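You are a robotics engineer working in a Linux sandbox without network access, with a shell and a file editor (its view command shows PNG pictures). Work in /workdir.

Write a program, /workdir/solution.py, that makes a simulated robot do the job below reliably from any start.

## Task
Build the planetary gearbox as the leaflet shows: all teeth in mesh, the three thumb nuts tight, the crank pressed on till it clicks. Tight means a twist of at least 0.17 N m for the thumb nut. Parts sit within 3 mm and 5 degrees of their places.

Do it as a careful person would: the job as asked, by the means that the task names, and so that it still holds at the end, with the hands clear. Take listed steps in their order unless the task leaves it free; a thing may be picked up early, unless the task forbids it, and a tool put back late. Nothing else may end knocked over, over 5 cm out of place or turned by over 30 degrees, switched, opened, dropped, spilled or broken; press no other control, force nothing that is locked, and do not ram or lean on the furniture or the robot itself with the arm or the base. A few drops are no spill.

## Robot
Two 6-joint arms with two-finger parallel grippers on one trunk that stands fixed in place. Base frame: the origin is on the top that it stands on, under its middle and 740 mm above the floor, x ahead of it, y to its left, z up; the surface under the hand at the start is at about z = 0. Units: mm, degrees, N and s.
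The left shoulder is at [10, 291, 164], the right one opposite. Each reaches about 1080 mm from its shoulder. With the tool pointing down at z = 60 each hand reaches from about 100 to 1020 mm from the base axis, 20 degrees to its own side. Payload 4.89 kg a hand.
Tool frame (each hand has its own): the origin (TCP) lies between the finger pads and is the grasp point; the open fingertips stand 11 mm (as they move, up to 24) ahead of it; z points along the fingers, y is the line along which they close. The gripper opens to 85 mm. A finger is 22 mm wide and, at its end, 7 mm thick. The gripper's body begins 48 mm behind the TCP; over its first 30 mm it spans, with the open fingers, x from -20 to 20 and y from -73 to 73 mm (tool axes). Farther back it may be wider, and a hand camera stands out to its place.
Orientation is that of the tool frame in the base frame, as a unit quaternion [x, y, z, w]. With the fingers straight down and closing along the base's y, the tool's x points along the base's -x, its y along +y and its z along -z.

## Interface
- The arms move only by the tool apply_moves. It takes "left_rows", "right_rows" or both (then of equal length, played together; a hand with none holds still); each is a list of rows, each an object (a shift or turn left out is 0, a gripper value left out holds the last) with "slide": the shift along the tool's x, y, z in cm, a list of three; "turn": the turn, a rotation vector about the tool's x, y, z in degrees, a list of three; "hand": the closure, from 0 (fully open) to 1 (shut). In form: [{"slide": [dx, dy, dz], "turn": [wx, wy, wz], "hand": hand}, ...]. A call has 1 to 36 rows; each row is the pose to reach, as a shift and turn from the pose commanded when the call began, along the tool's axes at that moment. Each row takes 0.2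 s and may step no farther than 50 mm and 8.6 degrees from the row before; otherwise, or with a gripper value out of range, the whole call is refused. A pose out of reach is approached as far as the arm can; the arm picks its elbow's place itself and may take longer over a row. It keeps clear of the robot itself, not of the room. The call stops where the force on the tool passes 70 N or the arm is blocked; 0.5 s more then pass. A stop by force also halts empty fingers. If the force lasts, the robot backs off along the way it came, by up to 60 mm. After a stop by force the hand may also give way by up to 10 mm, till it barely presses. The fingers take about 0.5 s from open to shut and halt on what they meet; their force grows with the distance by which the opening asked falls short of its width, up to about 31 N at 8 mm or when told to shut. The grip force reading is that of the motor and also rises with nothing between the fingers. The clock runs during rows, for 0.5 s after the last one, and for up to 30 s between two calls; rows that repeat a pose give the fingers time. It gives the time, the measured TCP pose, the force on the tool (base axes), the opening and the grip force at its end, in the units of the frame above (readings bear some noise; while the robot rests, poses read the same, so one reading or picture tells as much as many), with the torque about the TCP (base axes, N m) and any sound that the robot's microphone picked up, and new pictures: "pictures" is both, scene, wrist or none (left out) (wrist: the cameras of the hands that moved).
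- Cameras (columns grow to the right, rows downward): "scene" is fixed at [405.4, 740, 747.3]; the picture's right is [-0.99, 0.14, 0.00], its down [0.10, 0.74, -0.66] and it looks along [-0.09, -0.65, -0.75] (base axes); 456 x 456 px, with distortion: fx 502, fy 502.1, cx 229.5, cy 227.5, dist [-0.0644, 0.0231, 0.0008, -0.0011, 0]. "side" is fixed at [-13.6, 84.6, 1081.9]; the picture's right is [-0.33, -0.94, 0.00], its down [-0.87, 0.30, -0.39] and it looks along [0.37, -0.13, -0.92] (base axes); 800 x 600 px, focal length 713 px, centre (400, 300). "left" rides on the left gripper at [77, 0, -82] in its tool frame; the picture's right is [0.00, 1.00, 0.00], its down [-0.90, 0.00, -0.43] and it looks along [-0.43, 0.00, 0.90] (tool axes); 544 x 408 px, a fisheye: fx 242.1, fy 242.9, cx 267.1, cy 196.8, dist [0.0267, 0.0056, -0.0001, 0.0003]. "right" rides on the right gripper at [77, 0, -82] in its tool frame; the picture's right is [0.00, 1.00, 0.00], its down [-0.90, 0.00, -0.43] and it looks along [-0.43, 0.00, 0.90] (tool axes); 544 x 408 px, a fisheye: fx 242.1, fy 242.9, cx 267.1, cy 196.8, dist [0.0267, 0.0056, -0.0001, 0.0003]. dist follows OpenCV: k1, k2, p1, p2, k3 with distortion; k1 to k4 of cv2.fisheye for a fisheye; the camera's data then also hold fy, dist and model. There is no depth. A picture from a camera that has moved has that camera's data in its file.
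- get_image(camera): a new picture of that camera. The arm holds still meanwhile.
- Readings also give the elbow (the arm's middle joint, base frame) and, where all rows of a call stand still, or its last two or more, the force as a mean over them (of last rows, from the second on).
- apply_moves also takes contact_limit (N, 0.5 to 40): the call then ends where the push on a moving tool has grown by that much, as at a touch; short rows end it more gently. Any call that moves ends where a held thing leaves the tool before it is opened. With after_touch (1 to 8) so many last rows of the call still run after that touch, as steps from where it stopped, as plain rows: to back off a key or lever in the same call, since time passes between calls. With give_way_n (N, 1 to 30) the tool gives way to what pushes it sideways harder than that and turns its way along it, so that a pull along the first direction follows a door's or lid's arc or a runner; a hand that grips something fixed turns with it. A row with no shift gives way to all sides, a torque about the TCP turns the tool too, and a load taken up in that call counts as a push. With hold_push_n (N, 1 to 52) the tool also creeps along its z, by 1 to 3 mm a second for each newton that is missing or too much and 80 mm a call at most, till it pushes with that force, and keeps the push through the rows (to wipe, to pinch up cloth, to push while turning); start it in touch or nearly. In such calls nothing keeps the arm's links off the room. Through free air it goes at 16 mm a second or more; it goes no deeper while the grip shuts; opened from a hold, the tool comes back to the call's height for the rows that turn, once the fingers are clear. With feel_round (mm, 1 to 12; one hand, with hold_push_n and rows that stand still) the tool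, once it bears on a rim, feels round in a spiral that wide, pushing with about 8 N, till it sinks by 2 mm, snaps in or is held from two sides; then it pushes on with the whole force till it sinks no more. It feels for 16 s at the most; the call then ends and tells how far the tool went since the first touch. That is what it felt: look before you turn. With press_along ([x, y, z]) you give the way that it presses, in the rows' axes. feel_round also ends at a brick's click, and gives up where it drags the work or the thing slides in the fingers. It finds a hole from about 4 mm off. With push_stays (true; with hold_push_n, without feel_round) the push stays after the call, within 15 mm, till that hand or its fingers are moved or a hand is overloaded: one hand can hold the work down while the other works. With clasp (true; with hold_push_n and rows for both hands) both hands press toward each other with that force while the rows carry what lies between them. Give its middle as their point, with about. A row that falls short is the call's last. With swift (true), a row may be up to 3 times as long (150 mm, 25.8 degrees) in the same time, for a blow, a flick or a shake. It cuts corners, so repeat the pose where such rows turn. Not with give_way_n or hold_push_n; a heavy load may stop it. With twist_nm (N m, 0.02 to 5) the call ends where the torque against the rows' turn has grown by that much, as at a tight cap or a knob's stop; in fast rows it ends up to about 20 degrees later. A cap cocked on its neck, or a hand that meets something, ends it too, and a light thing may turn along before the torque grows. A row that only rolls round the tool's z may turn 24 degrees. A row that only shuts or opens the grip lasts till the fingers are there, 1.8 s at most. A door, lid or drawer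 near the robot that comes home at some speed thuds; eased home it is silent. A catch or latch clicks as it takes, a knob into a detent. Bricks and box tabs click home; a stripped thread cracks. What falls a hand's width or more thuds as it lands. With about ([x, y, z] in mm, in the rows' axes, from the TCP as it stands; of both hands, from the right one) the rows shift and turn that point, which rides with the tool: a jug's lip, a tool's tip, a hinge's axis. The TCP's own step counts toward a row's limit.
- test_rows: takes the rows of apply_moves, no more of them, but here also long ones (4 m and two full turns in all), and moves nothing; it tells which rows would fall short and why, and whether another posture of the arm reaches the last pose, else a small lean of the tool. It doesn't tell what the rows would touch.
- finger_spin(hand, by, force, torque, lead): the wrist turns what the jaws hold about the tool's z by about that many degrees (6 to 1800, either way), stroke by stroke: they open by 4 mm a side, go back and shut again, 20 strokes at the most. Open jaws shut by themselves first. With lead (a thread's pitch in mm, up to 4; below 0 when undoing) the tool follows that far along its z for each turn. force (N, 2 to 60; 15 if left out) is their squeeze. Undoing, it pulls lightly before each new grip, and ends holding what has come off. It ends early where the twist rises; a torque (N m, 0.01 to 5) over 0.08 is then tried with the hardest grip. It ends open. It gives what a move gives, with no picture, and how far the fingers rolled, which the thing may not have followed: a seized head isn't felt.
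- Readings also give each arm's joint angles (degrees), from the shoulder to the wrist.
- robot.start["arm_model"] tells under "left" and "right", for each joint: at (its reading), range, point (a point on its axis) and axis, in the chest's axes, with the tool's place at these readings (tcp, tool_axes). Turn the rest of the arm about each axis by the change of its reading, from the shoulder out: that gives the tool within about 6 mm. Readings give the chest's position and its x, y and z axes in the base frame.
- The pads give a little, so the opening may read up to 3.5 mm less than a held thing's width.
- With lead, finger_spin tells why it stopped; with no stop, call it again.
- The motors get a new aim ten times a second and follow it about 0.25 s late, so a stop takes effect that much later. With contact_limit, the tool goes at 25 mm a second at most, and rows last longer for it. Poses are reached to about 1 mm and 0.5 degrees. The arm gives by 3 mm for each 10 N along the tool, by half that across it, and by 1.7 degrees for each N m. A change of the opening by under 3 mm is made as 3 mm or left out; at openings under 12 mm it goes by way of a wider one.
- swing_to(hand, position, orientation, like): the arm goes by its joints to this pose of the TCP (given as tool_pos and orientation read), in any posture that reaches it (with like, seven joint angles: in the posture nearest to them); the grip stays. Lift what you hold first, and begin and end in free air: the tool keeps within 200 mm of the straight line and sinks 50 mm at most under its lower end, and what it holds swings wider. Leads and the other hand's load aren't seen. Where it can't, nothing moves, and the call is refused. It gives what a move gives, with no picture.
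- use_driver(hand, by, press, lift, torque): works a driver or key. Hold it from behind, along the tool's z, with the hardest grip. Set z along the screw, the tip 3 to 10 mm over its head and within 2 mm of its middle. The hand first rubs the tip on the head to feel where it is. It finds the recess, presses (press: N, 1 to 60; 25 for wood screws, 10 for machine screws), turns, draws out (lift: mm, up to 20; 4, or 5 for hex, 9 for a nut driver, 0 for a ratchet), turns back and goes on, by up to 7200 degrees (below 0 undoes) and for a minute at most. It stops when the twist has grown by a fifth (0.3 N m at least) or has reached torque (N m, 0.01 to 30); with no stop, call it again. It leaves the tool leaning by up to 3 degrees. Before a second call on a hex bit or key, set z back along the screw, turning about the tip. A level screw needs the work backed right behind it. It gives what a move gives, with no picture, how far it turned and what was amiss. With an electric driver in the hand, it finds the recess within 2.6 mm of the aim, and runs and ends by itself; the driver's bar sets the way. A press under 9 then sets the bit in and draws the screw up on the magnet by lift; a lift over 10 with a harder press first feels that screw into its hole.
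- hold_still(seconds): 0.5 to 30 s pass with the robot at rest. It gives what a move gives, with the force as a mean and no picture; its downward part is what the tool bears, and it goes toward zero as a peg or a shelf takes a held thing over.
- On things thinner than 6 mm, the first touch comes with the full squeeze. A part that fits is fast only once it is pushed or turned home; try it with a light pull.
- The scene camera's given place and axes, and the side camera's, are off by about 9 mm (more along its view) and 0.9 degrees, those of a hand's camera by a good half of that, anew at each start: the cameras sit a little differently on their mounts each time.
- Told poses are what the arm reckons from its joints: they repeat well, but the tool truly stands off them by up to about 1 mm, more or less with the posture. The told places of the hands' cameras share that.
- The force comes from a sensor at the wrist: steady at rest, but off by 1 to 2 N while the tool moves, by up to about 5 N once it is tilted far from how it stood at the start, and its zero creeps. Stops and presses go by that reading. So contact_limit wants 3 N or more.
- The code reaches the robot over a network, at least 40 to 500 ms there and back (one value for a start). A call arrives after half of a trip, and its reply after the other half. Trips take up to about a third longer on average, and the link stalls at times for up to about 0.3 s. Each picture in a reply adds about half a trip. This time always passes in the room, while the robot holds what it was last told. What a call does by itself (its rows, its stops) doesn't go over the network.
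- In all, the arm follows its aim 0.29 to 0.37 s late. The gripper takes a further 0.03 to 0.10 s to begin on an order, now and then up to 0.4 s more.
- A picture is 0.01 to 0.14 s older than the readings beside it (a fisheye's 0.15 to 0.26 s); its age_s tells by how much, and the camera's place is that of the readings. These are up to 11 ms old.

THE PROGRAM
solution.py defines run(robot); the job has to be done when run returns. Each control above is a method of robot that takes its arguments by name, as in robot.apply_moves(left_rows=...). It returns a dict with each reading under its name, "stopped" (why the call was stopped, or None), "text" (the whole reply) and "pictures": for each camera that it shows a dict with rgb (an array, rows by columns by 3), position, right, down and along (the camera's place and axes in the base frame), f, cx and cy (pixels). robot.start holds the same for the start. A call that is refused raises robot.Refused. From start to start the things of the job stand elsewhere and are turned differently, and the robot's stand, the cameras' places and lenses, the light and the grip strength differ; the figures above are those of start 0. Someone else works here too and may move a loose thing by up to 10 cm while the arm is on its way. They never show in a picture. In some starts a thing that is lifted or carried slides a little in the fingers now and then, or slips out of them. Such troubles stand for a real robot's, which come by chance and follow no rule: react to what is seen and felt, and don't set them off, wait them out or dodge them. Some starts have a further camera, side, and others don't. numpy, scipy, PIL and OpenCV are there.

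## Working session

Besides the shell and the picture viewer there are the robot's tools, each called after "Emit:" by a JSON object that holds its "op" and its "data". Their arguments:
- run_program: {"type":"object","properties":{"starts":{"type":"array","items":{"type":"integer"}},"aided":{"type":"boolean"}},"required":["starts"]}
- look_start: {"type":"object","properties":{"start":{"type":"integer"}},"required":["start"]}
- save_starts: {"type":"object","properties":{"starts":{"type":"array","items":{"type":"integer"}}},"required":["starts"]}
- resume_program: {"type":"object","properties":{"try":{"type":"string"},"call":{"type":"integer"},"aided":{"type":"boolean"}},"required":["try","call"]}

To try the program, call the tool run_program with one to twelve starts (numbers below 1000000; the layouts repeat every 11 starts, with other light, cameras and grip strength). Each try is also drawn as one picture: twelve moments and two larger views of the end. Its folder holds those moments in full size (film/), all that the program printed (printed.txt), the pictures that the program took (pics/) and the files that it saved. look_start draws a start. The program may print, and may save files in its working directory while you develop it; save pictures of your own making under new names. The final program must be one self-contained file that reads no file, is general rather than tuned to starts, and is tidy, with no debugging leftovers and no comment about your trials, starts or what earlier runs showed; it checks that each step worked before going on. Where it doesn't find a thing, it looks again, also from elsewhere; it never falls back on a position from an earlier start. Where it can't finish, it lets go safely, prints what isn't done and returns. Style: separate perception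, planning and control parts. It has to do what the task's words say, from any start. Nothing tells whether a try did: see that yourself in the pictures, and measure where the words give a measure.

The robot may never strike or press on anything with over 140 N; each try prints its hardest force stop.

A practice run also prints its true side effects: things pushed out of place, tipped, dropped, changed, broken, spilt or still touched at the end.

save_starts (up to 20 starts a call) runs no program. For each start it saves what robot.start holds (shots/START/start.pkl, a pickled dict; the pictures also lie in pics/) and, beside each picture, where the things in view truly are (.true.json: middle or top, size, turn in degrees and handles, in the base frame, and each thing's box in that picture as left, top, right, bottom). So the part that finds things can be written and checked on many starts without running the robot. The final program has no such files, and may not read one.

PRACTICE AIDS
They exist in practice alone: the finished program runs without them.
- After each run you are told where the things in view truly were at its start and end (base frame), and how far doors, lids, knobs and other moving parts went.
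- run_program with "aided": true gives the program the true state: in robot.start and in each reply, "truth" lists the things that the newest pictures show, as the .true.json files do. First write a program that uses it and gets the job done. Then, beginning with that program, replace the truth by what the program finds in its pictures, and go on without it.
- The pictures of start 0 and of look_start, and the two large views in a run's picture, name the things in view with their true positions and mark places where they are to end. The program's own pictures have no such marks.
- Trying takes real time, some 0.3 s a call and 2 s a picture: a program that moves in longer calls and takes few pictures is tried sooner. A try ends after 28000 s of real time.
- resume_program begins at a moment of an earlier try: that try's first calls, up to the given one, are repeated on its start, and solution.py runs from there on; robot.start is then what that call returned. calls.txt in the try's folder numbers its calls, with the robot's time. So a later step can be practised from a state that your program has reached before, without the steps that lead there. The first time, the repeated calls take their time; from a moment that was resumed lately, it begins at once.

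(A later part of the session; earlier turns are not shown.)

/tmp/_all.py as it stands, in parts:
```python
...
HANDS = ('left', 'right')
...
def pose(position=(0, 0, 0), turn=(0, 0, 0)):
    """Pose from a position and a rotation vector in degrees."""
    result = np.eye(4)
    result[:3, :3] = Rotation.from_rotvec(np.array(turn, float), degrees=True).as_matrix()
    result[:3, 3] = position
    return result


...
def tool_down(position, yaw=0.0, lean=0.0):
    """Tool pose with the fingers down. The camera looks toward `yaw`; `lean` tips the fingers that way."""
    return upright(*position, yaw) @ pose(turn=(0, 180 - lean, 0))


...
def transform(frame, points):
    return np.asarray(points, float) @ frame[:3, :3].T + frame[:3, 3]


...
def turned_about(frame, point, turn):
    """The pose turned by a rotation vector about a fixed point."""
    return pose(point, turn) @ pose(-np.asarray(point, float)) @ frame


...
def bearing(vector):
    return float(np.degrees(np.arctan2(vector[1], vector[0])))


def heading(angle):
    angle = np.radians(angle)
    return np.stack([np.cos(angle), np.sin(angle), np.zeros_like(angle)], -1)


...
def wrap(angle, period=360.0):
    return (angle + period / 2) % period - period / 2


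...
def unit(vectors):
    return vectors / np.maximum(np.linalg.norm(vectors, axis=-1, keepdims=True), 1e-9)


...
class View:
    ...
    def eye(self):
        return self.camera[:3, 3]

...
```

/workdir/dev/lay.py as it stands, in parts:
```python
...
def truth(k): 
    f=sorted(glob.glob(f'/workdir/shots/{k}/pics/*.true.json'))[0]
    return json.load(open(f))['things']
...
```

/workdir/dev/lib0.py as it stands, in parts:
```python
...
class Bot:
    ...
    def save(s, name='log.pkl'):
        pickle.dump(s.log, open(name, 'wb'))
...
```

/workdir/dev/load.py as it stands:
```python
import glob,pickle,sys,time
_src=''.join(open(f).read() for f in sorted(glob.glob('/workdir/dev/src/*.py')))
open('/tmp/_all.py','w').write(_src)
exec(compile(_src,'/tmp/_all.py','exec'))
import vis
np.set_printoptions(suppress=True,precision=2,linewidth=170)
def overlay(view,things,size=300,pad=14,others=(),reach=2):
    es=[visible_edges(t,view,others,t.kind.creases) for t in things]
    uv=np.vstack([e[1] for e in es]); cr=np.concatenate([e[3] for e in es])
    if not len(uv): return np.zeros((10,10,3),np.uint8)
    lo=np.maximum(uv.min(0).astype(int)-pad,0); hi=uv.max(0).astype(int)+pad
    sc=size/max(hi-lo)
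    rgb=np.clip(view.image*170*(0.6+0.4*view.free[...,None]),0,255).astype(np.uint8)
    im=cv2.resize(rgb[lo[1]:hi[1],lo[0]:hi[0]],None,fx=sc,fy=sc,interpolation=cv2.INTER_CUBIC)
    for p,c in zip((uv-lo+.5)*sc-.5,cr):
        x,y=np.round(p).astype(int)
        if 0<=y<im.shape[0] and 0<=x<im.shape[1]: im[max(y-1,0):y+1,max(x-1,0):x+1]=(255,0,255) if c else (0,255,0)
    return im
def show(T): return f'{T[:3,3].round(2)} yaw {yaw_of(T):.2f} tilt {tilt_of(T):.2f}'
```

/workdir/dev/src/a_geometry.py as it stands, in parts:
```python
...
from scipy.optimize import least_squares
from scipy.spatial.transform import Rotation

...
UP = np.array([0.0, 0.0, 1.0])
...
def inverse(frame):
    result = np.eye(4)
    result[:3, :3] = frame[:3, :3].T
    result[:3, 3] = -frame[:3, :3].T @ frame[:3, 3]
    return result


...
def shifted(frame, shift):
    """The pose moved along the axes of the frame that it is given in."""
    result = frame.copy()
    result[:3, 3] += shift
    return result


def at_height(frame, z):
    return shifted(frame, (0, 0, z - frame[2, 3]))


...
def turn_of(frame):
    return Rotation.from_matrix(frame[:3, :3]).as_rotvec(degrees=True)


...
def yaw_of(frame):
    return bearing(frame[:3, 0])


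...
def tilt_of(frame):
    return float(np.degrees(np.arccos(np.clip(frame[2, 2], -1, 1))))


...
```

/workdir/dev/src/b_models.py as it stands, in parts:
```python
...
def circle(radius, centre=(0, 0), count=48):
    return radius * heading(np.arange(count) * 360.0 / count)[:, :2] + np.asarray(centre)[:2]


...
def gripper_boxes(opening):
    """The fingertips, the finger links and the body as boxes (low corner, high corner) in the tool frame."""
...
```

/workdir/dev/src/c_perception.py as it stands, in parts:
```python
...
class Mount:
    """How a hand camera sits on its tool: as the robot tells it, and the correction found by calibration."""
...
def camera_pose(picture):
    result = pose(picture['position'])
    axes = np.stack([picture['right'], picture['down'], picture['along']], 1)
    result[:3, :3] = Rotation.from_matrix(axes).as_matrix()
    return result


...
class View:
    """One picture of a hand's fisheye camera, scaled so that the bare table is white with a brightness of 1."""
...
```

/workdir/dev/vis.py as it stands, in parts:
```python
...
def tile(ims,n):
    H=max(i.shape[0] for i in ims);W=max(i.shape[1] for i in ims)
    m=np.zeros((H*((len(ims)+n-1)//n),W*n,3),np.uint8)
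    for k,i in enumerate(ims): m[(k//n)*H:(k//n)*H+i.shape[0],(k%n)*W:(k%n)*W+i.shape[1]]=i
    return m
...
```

View /workdir/dev/v/a.png

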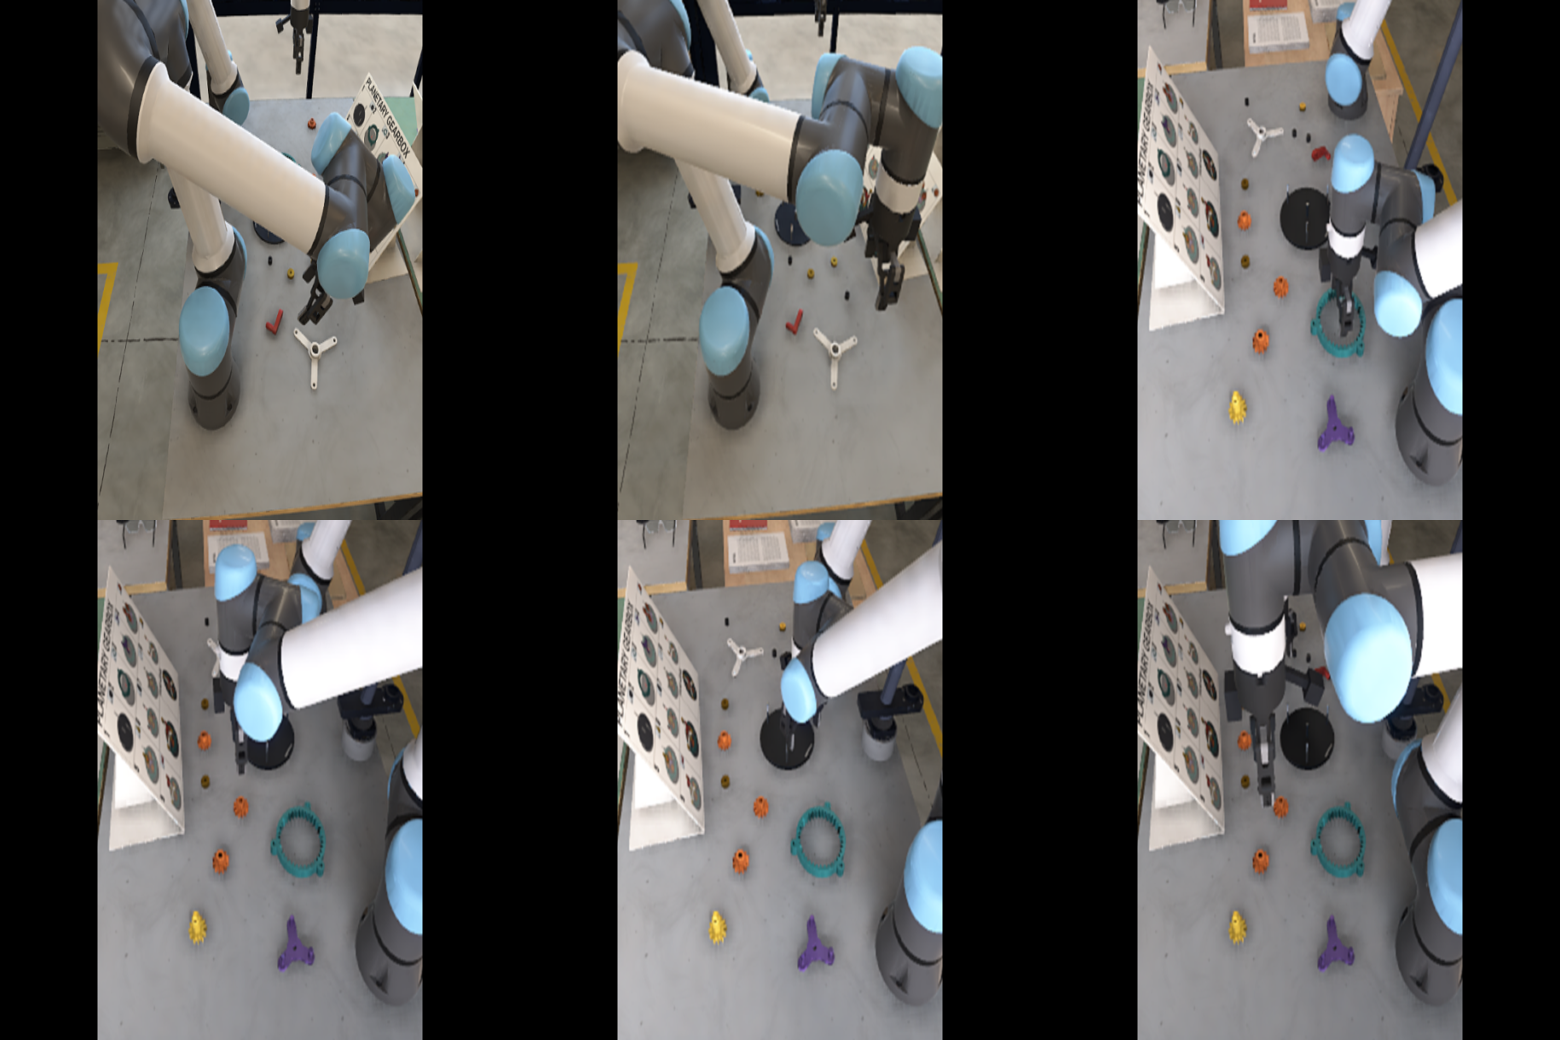

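```bash
cd /workdir; python - <<'E'
import cv2,numpy as np,pickle
ims=[]
for k in range(20):
    s=pickle.load(open(f'shots/{k}/start.pkl','rb'))
    for c in ('scene','side'):
        if c not in s['pictures']: continue
        p=s['pictures'][c]
        for h in('left','right'):
            t=np.array(s[h+'_tool_pos']); d=t+[0,0,100]-p['position']; n=np.linalg.norm(d)
            if abs(d[1])/n<0.75: continue
            a,b=np.meshgrid(np.arange(-130,130,.75),np.arange(-250,30,.75))
            P=t+np.stack([-a,0*a,-b],-1)-p['position']
            x=P@p['right']/(P@p['along']);y=P@p['down']/(P@p['along'])
            if p.get('dist') is not None:
                r2=x*x+y*y; g=1+p['dist'][0]*r2+p['dist'][1]*r2*r2; x=x*g;y=y*g
            u=(p['cx']+p['f']*x).astype('f');v=(p['cy']+p.get('fy',p['f'])*y).astype('f')
            im=cv2.remap(p['rgb'],u,v,cv2.INTER_CUBIC)
            if (im.sum(2)==0).mean()>.3: continue
            im=np.clip((im/255.)**.6*255,0,255).astype(np.uint8)
            for xx in range(-120,130,20):
                for zz in range(-240,30,20): cv2.circle(im,(int((xx+130)/.75),int((zz+250)/.75)),2 if xx==0 or zz%100==0 else 1,(255,0,0),-1)
            cv2.putText(im,f'{k}{h} {abs(d[1])/n:.2f}',(3,15),0,.5,(255,255,0)); ims.append(im)
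print(len(ims))
import sys;sys.path.insert(0,'dev');import vis
vis.save('a',vis.tile(ims[:8],4))
E
```

```text
5
```

View /workdir/dev/v/a.png

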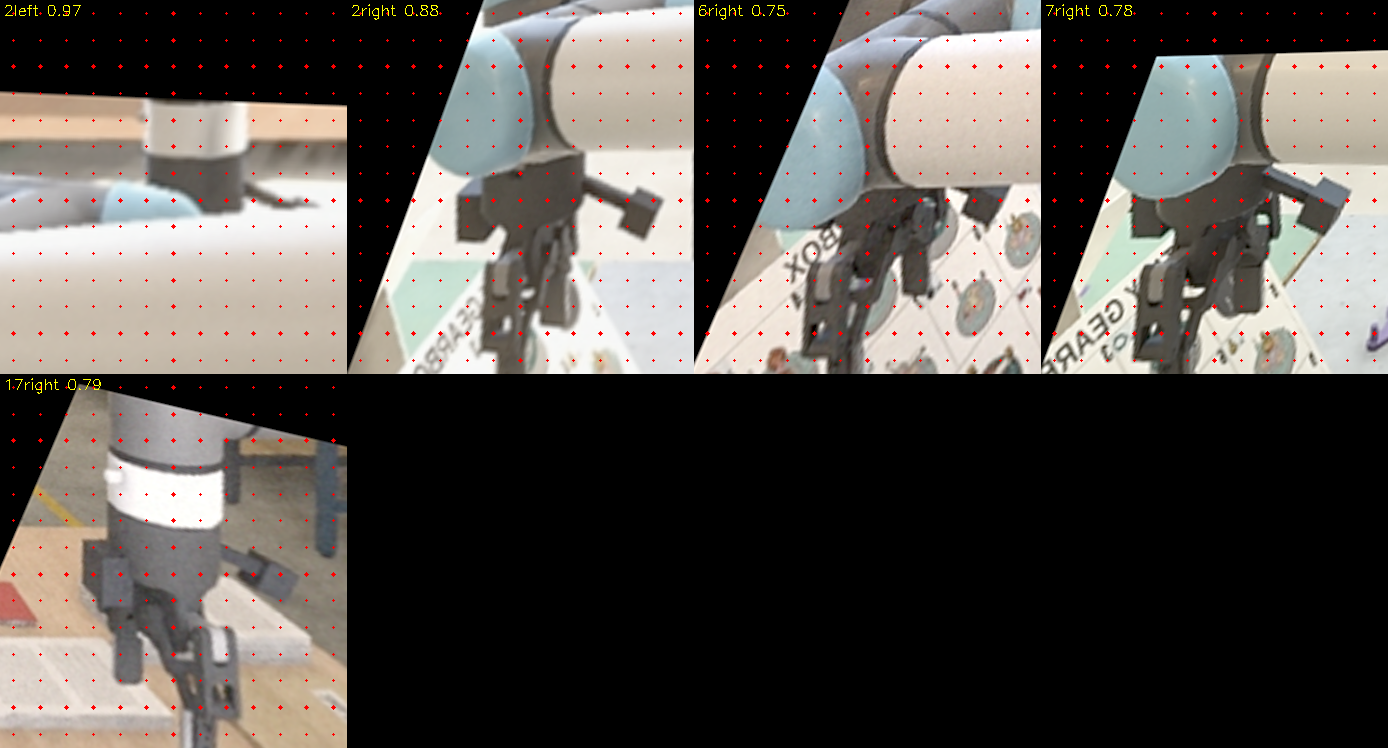

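```bash
cd /workdir
cat > dev/src/d_planning.py <<'E'


# ======================================================================================================
# Planning
# ======================================================================================================

def beads(frame, start, end, radius):
    """Balls (x, y, z, radius) along a line given in a frame."""
    count = int(np.linalg.norm(np.subtract(end, start)) / (0.7 * radius)) + 2
    return np.c_[transform(frame, np.linspace(start, end, count)), np.full(count, float(radius))]


class Chain:
    """Kinematics of one arm with its elbow up. The left arm is the mirror image of the right one."""

    def __init__(self, model, chest):
        points, axes = np.array(model['point']) + chest, np.array(model['axis'])
        self.side = float(np.sign(points[0, 1]))
        self.mirror = np.diag([1.0, -self.side, 1.0, 1.0])
        self.foot = points[0]
        self.upper, self.fore = (np.linalg.norm(np.cross(points[b] - points[a], axes[1])) for a, b in ((1, 3), (3, 4)))
        self.offset = abs((points[5] - points[0]) @ axes[1])
        self.wrist = abs((points[6] - points[5]) @ axes[5])
        self.hand = abs((np.array(model['tcp']) + chest - points[5]) @ axes[6])
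        self.limits = np.delete(np.array(model['range'], float), 2, 0) + (1.5, -1.5)
        self.limits[4] = 25.0, 155.0        # away from the wrist's singular postures

    def _frames(self, joints):
        steps = [pose(transform(self.mirror, self.foot), (0, 0, joints[0])),
                 pose((0, self.offset, 0), (0, joints[1], 0)),
                 pose((0, 0, self.upper), (0, joints[2], 0)),
                 pose((0, 0, self.fore), (0, -joints[3], 0)),
                 pose((self.wrist, 0, 0), (90.0 - joints[4], 0, 0)),
                 pose((0, 0, -self.hand), (0, 180, 0)) @ pose(turn=(0, 0, joints[5]))]
        return [self.mirror @ frame @ self.mirror for frame in itertools.accumulate(steps, np.matmul)]

    def tool(self, joints):
        return self._frames(joints)[-1]

    def joints(self, tool):
        """Joint angles that give this tool pose, or None."""
        tool = self.mirror @ tool @ self.mirror
        along = tool[:3, 2]
        wrist = tool[:3, 3] - self.hand * along - transform(self.mirror, self.foot)
        radius = np.hypot(wrist[0], wrist[1])
        if radius < self.offset + 10.0:
            return None
        swing = bearing(wrist) - np.degrees(np.arcsin(self.offset / radius))
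        ahead, across = heading(swing), heading(swing + 90.0)
        link = unit(np.cross(along, across))
        out, up = (wrist - self.wrist * link) @ ahead, (wrist - self.wrist * link)[2]
        cosine = (out ** 2 + up ** 2 - self.upper ** 2 - self.fore ** 2) / (2 * self.upper * self.fore)
        if abs(cosine) > 0.97:
            return None
        elbow = np.arccos(cosine)
        shoulder = np.arctan2(out, up) - np.arctan2(self.fore * np.sin(elbow), self.upper + self.fore * cosine)
        joints = np.degrees([0.0, shoulder, elbow, shoulder + elbow + np.arctan2(link[2], link @ ahead),
                             np.arccos(along @ across), np.arctan2(link @ tool[:3, 1], -link @ tool[:3, 0])])
        joints[0], joints[3] = wrap(swing), wrap(joints[3] - 100.0) + 100.0
        return joints if np.all((self.limits[:, 0] < joints) & (joints < self.limits[:, 1])) else None

    def balls(self, joints):
        """The links as balls: those from the pedestal to the elbow, and those from there to the wrist."""
        turret, upper, fore, first, second, _ = self._frames(joints)
        inward = -self.side
        near = [beads(turret, (0, 0, 30 - self.foot[2]), (0, 0, 40 - self.foot[2]), 76),
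                beads(turret, (0, 0, -70), (0, 0, 15), 60), beads(turret, (0, 0, 0), (0, inward * 155, 0), 60),
                beads(upper, (0, 0, 0), (0, 0, self.upper), 50), beads(fore, (0, -inward * 130, 0), (0, 15 * inward, 0), 57)]
        far = [beads(fore, (0, -inward * 127, 200), (0, -inward * 127, self.fore), 39),
               beads(first, (0, -inward * 145, 0), (0, 0, 0), 40), beads(first, (-10, 0, 0), (self.wrist, 0, 0), 40),
               beads(second, (0, 0, 20), (0, 0, -100), 40)]
        return np.vstack(near), np.vstack(far)
E
cat > /tmp/t.py <<'E'
import sys; sys.path.insert(0,'/workdir/dev')
from load import *
for k in (0,3,12):
    s=pickle.load(open(f'/workdir/shots/{k}/start.pkl','rb'))
    for h in HANDS:
        c=Chain(s['arm_model'][h],np.array(s['chest position']))
        q=np.delete(s[h+'_joint angles'],2); T=c.tool(q)
        print(h,c.upper,c.fore,c.offset,c.wrist,c.hand,T[:3,3]-s[h+'_tool_pos'],c.joints(T)-q, c._frames(q)[2][:3,3]-s[h+'_elbow'])
        m=s['arm_model'][h]
        for _ in range(3):
            q2=q+np.random.uniform(-40,40,6); q7=np.insert(q2,2,0); P=np.eye(4)
            for j in range(7): P=P@turned_about(np.eye(4),np.array(m['point'][j])+s['chest position'],np.array(m['axis'][j])*(q7[j]-m['at'][j]))
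            H=pose(np.array(m['tcp'])+s['chest position']); H[:3,:3]=np.array(m['tool_axes']).T
            T=c.tool(q2); j=c.joints(T); print('   ',np.abs(P@H-T).max().round(2), None if j is None else np.abs(j-q2).max().round(3))
t=time.time()
for _ in range(200): c.joints(T)
print((time.time()-t)/200); t=time.time()
for _ in range(200): c.balls(q)
print((time.time()-t)/200,[len(x) for x in c.balls(q)])
# self gap at known limits
c=Chain(s['arm_model']['right'],np.array(s['chest position']))
for r,z,yaw,lean in ((258,15,0,0),(218,60,0,0),(207,120,0,0),(190,200,0,0),(145,15,-150,28),(300,15,0,0)):
    q=c.joints(tool_down((60+r,-420,z),yaw,lean))
    if q is None: print(r,z,None); continue
    n,f=c.balls(q); d=np.linalg.norm(n[:,None,:3]-f[None,:,:3],axis=2)-n[:,None,3]-f[None,:,3]
    print(r,z,q,d.min(),np.unravel_index(d.argmin(),d.shape))
E
python /tmp/t.py
```

```text
left 425.0407847659423 392.01431928212276 133.94822 100.03027999999998 242.05554000000004 [-0.12  0.25  0.29] [-0.  0. -0.  0.  0. -0.] [ -46.19 -118.61   -0.3 ]
    0.05 0.0
    0.05 0.0
    0.05 0.0
right 425.0796151492982 392.0661612138824 134.02635 100.01437999999987 242.06152000000003 [-0.17  0.03 -0.73] [ 0.  0.  0.  0.  0. -0.] [ 35.04 121.73   0.33]
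    0.08 0.0
    0.09 0.0
    0.1 0.0
left 425.01206704604283 391.93532071176077 133.94433999999998 100.01375000000003 242.01490000000007 [ 0.06  0.27 -0.05] [-0.  0.  0.  0.  0. -0.] [ -20.71 -125.19    0.01]
    0.03 0.0
    0.06 0.0
    0.05 0.0
right 425.04374936332795 392.03488273056564 134.02942 100.01496000000002 242.10639999999995 [-0.48  0.02 -0.18] [-0.  0.  0.  0.  0.  0.] [-32.98 122.7   -0.21]
    0.08 0.0
    0.08 0.0
    0.07 0.0
left 425.06046231712594 392.0003092938843 134.02553 100.02587999999997 242.06918999999996 [-0.42 -0.14 -0.23] [ 0.  0.  0.  0.  0. -0.] [  -5.88 -126.53   -0.19]
    0.08 0.0
    0.07 0.0
    0.09 0.0
right 425.05596767748506 392.0167475941868 134.03354 99.98439999999998 242.01778000000004 [-0.05  0.33  0.18] [-0.  0. -0.  0.  0. -0.] [ -5.35 127.44  -0.3 ]
    0.01 0.0
    0.03 0.0
    0.05 0.0
0.00011520862579345704
0.0004983770847320556 [30, 27]
258 15 [-31.33 -14.81 159.03 144.22  90.   -31.33] 40.714424420625505 (np.int64(13), np.int64(16))
218 60 [-37.97 -39.64 158.53 118.9   90.   -37.97] 42.90942991452383 (np.int64(5), np.int64(9))
207 120 [-40.39 -50.33 151.13 100.79  90.   -40.39] 70.97607447237701 (np.int64(19), np.int64(0))
190 200 [-44.9  -56.57 140.16  83.59  90.   -44.9 ] 91.67164770186409 (np.int64(19), np.int64(0))
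145 15 [-19.33 -17.05 159.08 122.92 110.86 134.22] 41.889383766785926 (np.int64(13), np.int64(16))
300 15 [-26.57  -5.83 153.14 147.31  90.   -26.57] 67.57282416645162 (np.int64(19), np.int64(0))
```

```bash
cd /workdir; cat >> dev/src/d_planning.py <<'E'


# ---- Keeping clear -----------------------------------------------------------------------------------

CAMERA_AND_PLUG = np.array([((38.0, -17.0, -126.0), (100.0, 17.0, -75.0)), ((-56.0, -25.0, -122.0), (-38.0, 25.0, -77.0))])
TRUNK = beads(np.eye(4), (0, 0, 0), (0, 0, 400), 55)
CORNERS = np.array(list(itertools.product((0, 1), repeat=3)))


def hand_boxes(opening):
    return np.concatenate([gripper_boxes(opening), CAMERA_AND_PLUG])


def lowest(boxes, frame):
    return transform(frame, boxes[:, CORNERS, np.arange(3)])[..., 2].min()


def box_gap(boxes, frame, balls):
    """Least distance between boxes given in a frame and balls."""
    balls = balls[np.linalg.norm(balls[:, :3] - frame[:3, 3], axis=1) < 220.0 + balls[:, 3]]
    points = transform(inverse(frame), balls[:, :3])
    outside = np.maximum(boxes[:, None, 0] - points, points - boxes[:, None, 1])
    distance = np.linalg.norm(np.maximum(outside, 0.0), axis=2) + np.minimum(outside.max(2), 0.0)
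    return (distance - balls[:, 3]).min(initial=np.inf)


def ball_gap(these, those):
    return (cdist(these[:, :3], those[:, :3]) - these[:, 3, None] - those[:, 3]).min(initial=np.inf)


def line(start, end, step=40.0, turn_step=8.0):
    """Poses from after `start` to `end` on a straight line."""
    shift, turn = end[:3, 3] - start[:3, 3], turn_of(end @ inverse(start))
    count = int(np.ceil(max(np.linalg.norm(shift) / step, np.linalg.norm(turn) / turn_step, 0.5)))
    return [shifted(turned_about(start, start[:3, 3], share * turn), share * shift)
            for share in np.arange(1, count + 1) / count]


def sweep(chain, start, end):
    """Poses from after `start` to `end`, with all joints moving evenly; None if either is out of reach."""
    first, last = chain.joints(start), chain.joints(end)
    if first is None or last is None:
        return None
    poses = [chain.tool(joints) for joints in np.linspace(first, last, 13)]
    longest = max(len(line(a, b, 3.0, 0.6)) for a, b in zip(poses, poses[1:]))
    return [chain.tool(joints) for joints in np.linspace(first, last, longest + 1)[1:]]
E
sed -i 's/^from scipy.spatial.transform import Rotation/from scipy.spatial.distance import cdist\nfrom scipy.spatial.transform import Rotation/' dev/src/a_geometry.py
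cat > dev/src/e_control.py <<'E'


# ======================================================================================================
# Control
# ======================================================================================================

class Setback(Exception):
    """A step did not go as planned; it may be tried again."""


class Arm:
    """One arm with its gripper, camera and wrist sensor."""
    MOST_ROWS = 36

    def __init__(self, robot, hand):
        self.robot, self.hand = robot, hand
        self.chain = Chain(robot.start['arm_model'][hand], np.array(robot.start['chest position']))
        self._read(robot.start)
        self.aim = self.tool        # the pose last commanded, from which the rows of a call count
        self.mount = Mount(inverse(self.tool) @ camera_pose(self._picture()))

    def _read(self, reply):
        self.tool = pose(reply[self.hand + '_tool_pos'])
        self.tool[:3, :3] = Rotation.from_quat(reply[self.hand + '_orientation']).as_matrix()
        self.force = np.array(reply[self.hand + '_contact_force'], float)
        self.torque = np.array(reply[self.hand + '_wrist_torque'], float)
        self.opening = reply[self.hand + '_grip_width']
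        self.joints = np.delete(reply[self.hand + '_joint angles'], 2)

    def _picture(self):
        return self.robot.get_image(camera=self.hand)['pictures'][self.hand]

    def _rows(self, poses, **extras):
        steps = [inverse(self.aim) @ target for target in poses]
        return {self.hand + '_rows': [dict(slide=(step[:3, 3] / 10).tolist(), turn=turn_of(step).tolist(), **extras)
                                      for step in steps]}

    def reaches(self, path):
        """Whether the robot finds the whole path within reach and clear of itself."""
        spaced = path[::-1][::len(path) // self.MOST_ROWS + 1][::-1]
        return 'fall short' not in self.robot.test_rows(**self._rows(spaced))['text']

    def follow(self, path, closure=None, **options):
        """Moves through the poses. Returns whether the arm got to the end without being stopped."""
        extras = {} if closure is None else {'hand': float(np.clip(closure, 0.0, 1.0))}
        for first in range(0, len(path), self.MOST_ROWS):
            poses = path[first:first + self.MOST_ROWS]
            self.reply = self.robot.apply_moves(**self._rows(poses, **extras), **options)
            self._read(self.reply)
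            if self.reply['stopped'] or 'out of reach' in self.reply['text']:
                self.aim = self.tool
                return False
            self.aim = poses[-1]
        return True

    def travel(self, path, opening=None):
        """Moves through free air and comes to rest."""
        if not self.follow(path + path[-1:] * 2, None if opening is None else 1.0 - opening / 85.0):
            raise Setback(f'the {self.hand} arm was stopped on its way')

    def look(self):
        return View(self._picture(), self.mount, self.opening)
E
cat > dev/tail.py <<'E'


# ---------------- DEV ONLY ----------------
import pickle as _pk, time as _time, traceback as _tb, os as _os
np.set_printoptions(suppress=True, precision=2, linewidth=170)
def show(T): return f'{T[:3,3].round(2)} yaw {yaw_of(T):.2f} tilt {tilt_of(T):.2f}'
def _pack(r):
    r = dict(r)
    if r.get('pictures'):
        r['pictures'] = {k: {**p, 'rgb': cv2.imencode('.png', np.asarray(p['rgb']), [cv2.IMWRITE_PNG_COMPRESSION, 1])[1]} for k, p in r['pictures'].items()}
    return r
class _Recorder:
    def __init__(s, robot):
        s._r = robot; s.start = robot.start; s.Refused = robot.Refused; s.log = []; s.trace = open('trace.txt', 'w')
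    def __getattr__(s, name):
        if name.startswith('_'): raise AttributeError(name)
        def call(**kw):
            try:
                r = getattr(s._r, name)(**kw)
            except s.Refused as e:
                s.log.append((name, kw, {'refused': str(e)})); print(len(s.log), name, 'REFUSED', e, file=s.trace); raise
            s.log.append((name, kw, _pack(r)))
            h = kw.get('hand') or kw.get('camera') or ('left' if 'left_rows' in kw else 'right')
            opts = {k: (len(v) if k.endswith('_rows') else v) for k, v in kw.items()}
            line_ = f'{len(s.log)} {name} {opts}'
            if h + '_tool_pos' in r and name != 'test_rows':
                line_ += f" t={r['clock']} p={r[h+'_tool_pos']} F={r[h+'_contact_force']} M={r[h+'_wrist_torque']} w={r[h+'_grip_width']} g={r[h+'_gripper_force']}"
            notes = [l for l in r.get('text', '').split('\n') if l and not l.startswith(('left_', 'right_', 'clock', 'chest'))]
            print(line_, ('STOP ' + str(r['stopped'])) if r.get('stopped') else '', ' | '.join(notes)[:400] if name != 'get_image' else '', file=s.trace, flush=True)
            return r
        return call
_REC = None
def note(*a):
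    if _REC is not None and hasattr(_REC, 'trace'): print('   #', *a, file=_REC.trace, flush=True)
    else: print('   #', *a)
_main = run
def run(robot):
    global _REC
    _REC = _Recorder(robot); t0 = _time.time()
    try:
        _main(_REC)
    except Exception:
        print(_tb.format_exc()); note(_tb.format_exc())
    finally:
        _pk.dump((_pack(robot.start), _REC.log), open('rec.pkl', 'wb'))
        print('calls', len(_REC.log), 'real', round(_time.time() - t0), 'cpu', round(_time.process_time()))
E
cat > dev/build.py <<'E'
"""build.py [final | experiment.py]: concatenates src (+ experiment + dev tail) into solution.py"""
import sys,glob,re
src=''.join(open(f).read() for f in sorted(glob.glob('/workdir/dev/src/*.py')))
if sys.argv[1:]==['final']:
    src=''.join(l for l in src.splitlines(True) if not re.match(r'\s*note\(',l))
else:
    for f in sys.argv[1:]: src+='\n\n'+open(f).read()
    src+=open('/workdir/dev/tail.py').read()
compile(src,'solution.py','exec')
open('/workdir/solution.py','w').write(src); print(len(src.splitlines()),'lines')
E
mkdir -p dev/x; cat > dev/x/survey.py <<'E'
def run(robot):
    arms={h:Arm(robot,h) for h in HANDS}
    def go(a,T): a.travel(sweep(a.chain,a.aim,T))
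    def at(a,x,y,z=330,yaw=0): return tool_down((x,y*a.chain.side,z),yaw*a.chain.side)
    for a in arms.values():
        a.travel(line(a.aim,at_height(a.aim,330)))
    for a in arms.values():
        go(a,at(a,500,450))
    for a in arms.values():
        for x,y in ((520,330),(540,90),(280,90),(300,330),(320,480)):
            go(a,at(a,x,y)); a.look()
        go(a,at(a,500,450))
    if abs(robot.start['left_tool_pos'][0]-554.6)<0.2:
        a=arms['right']; out=[]; rng=np.random.default_rng(0)
        while len(out)<500:
            az=rng.uniform(-30,100); z=rng.choice([15,25,40,60,100,150,220]); yaw=rng.uniform(-180,180); lean=rng.choice([0,0,rng.uniform(-60,45)])
            A=tool_down(a.chain.foot*(1,1,0)+400*heading(az)+z*UP,yaw,lean); B=tool_down(a.chain.foot*(1,1,0)+100*heading(az)+z*UP,yaw,lean)
            if az>65: A=tool_down((300,-60,z),yaw,lean); B=tool_down((rng.uniform(0,80),rng.uniform(-150,100),z),yaw,lean)
            p=sweep(a.chain,a.aim,at_height(A,250))
            if p is None or a.chain.joints(A) is None: continue
            p=p[::-1][::len(p)//5+1][::-1]+[A]; n=len(p); p+=line(A,B,300/29)[:36-n]
            out.append((p,n,robot.test_rows(**a._rows(p))['text']))
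        _pk.dump(out,open('tests.pkl','wb'))
E
python dev/build.py dev/x/survey.py
```

```text
871 lines
```

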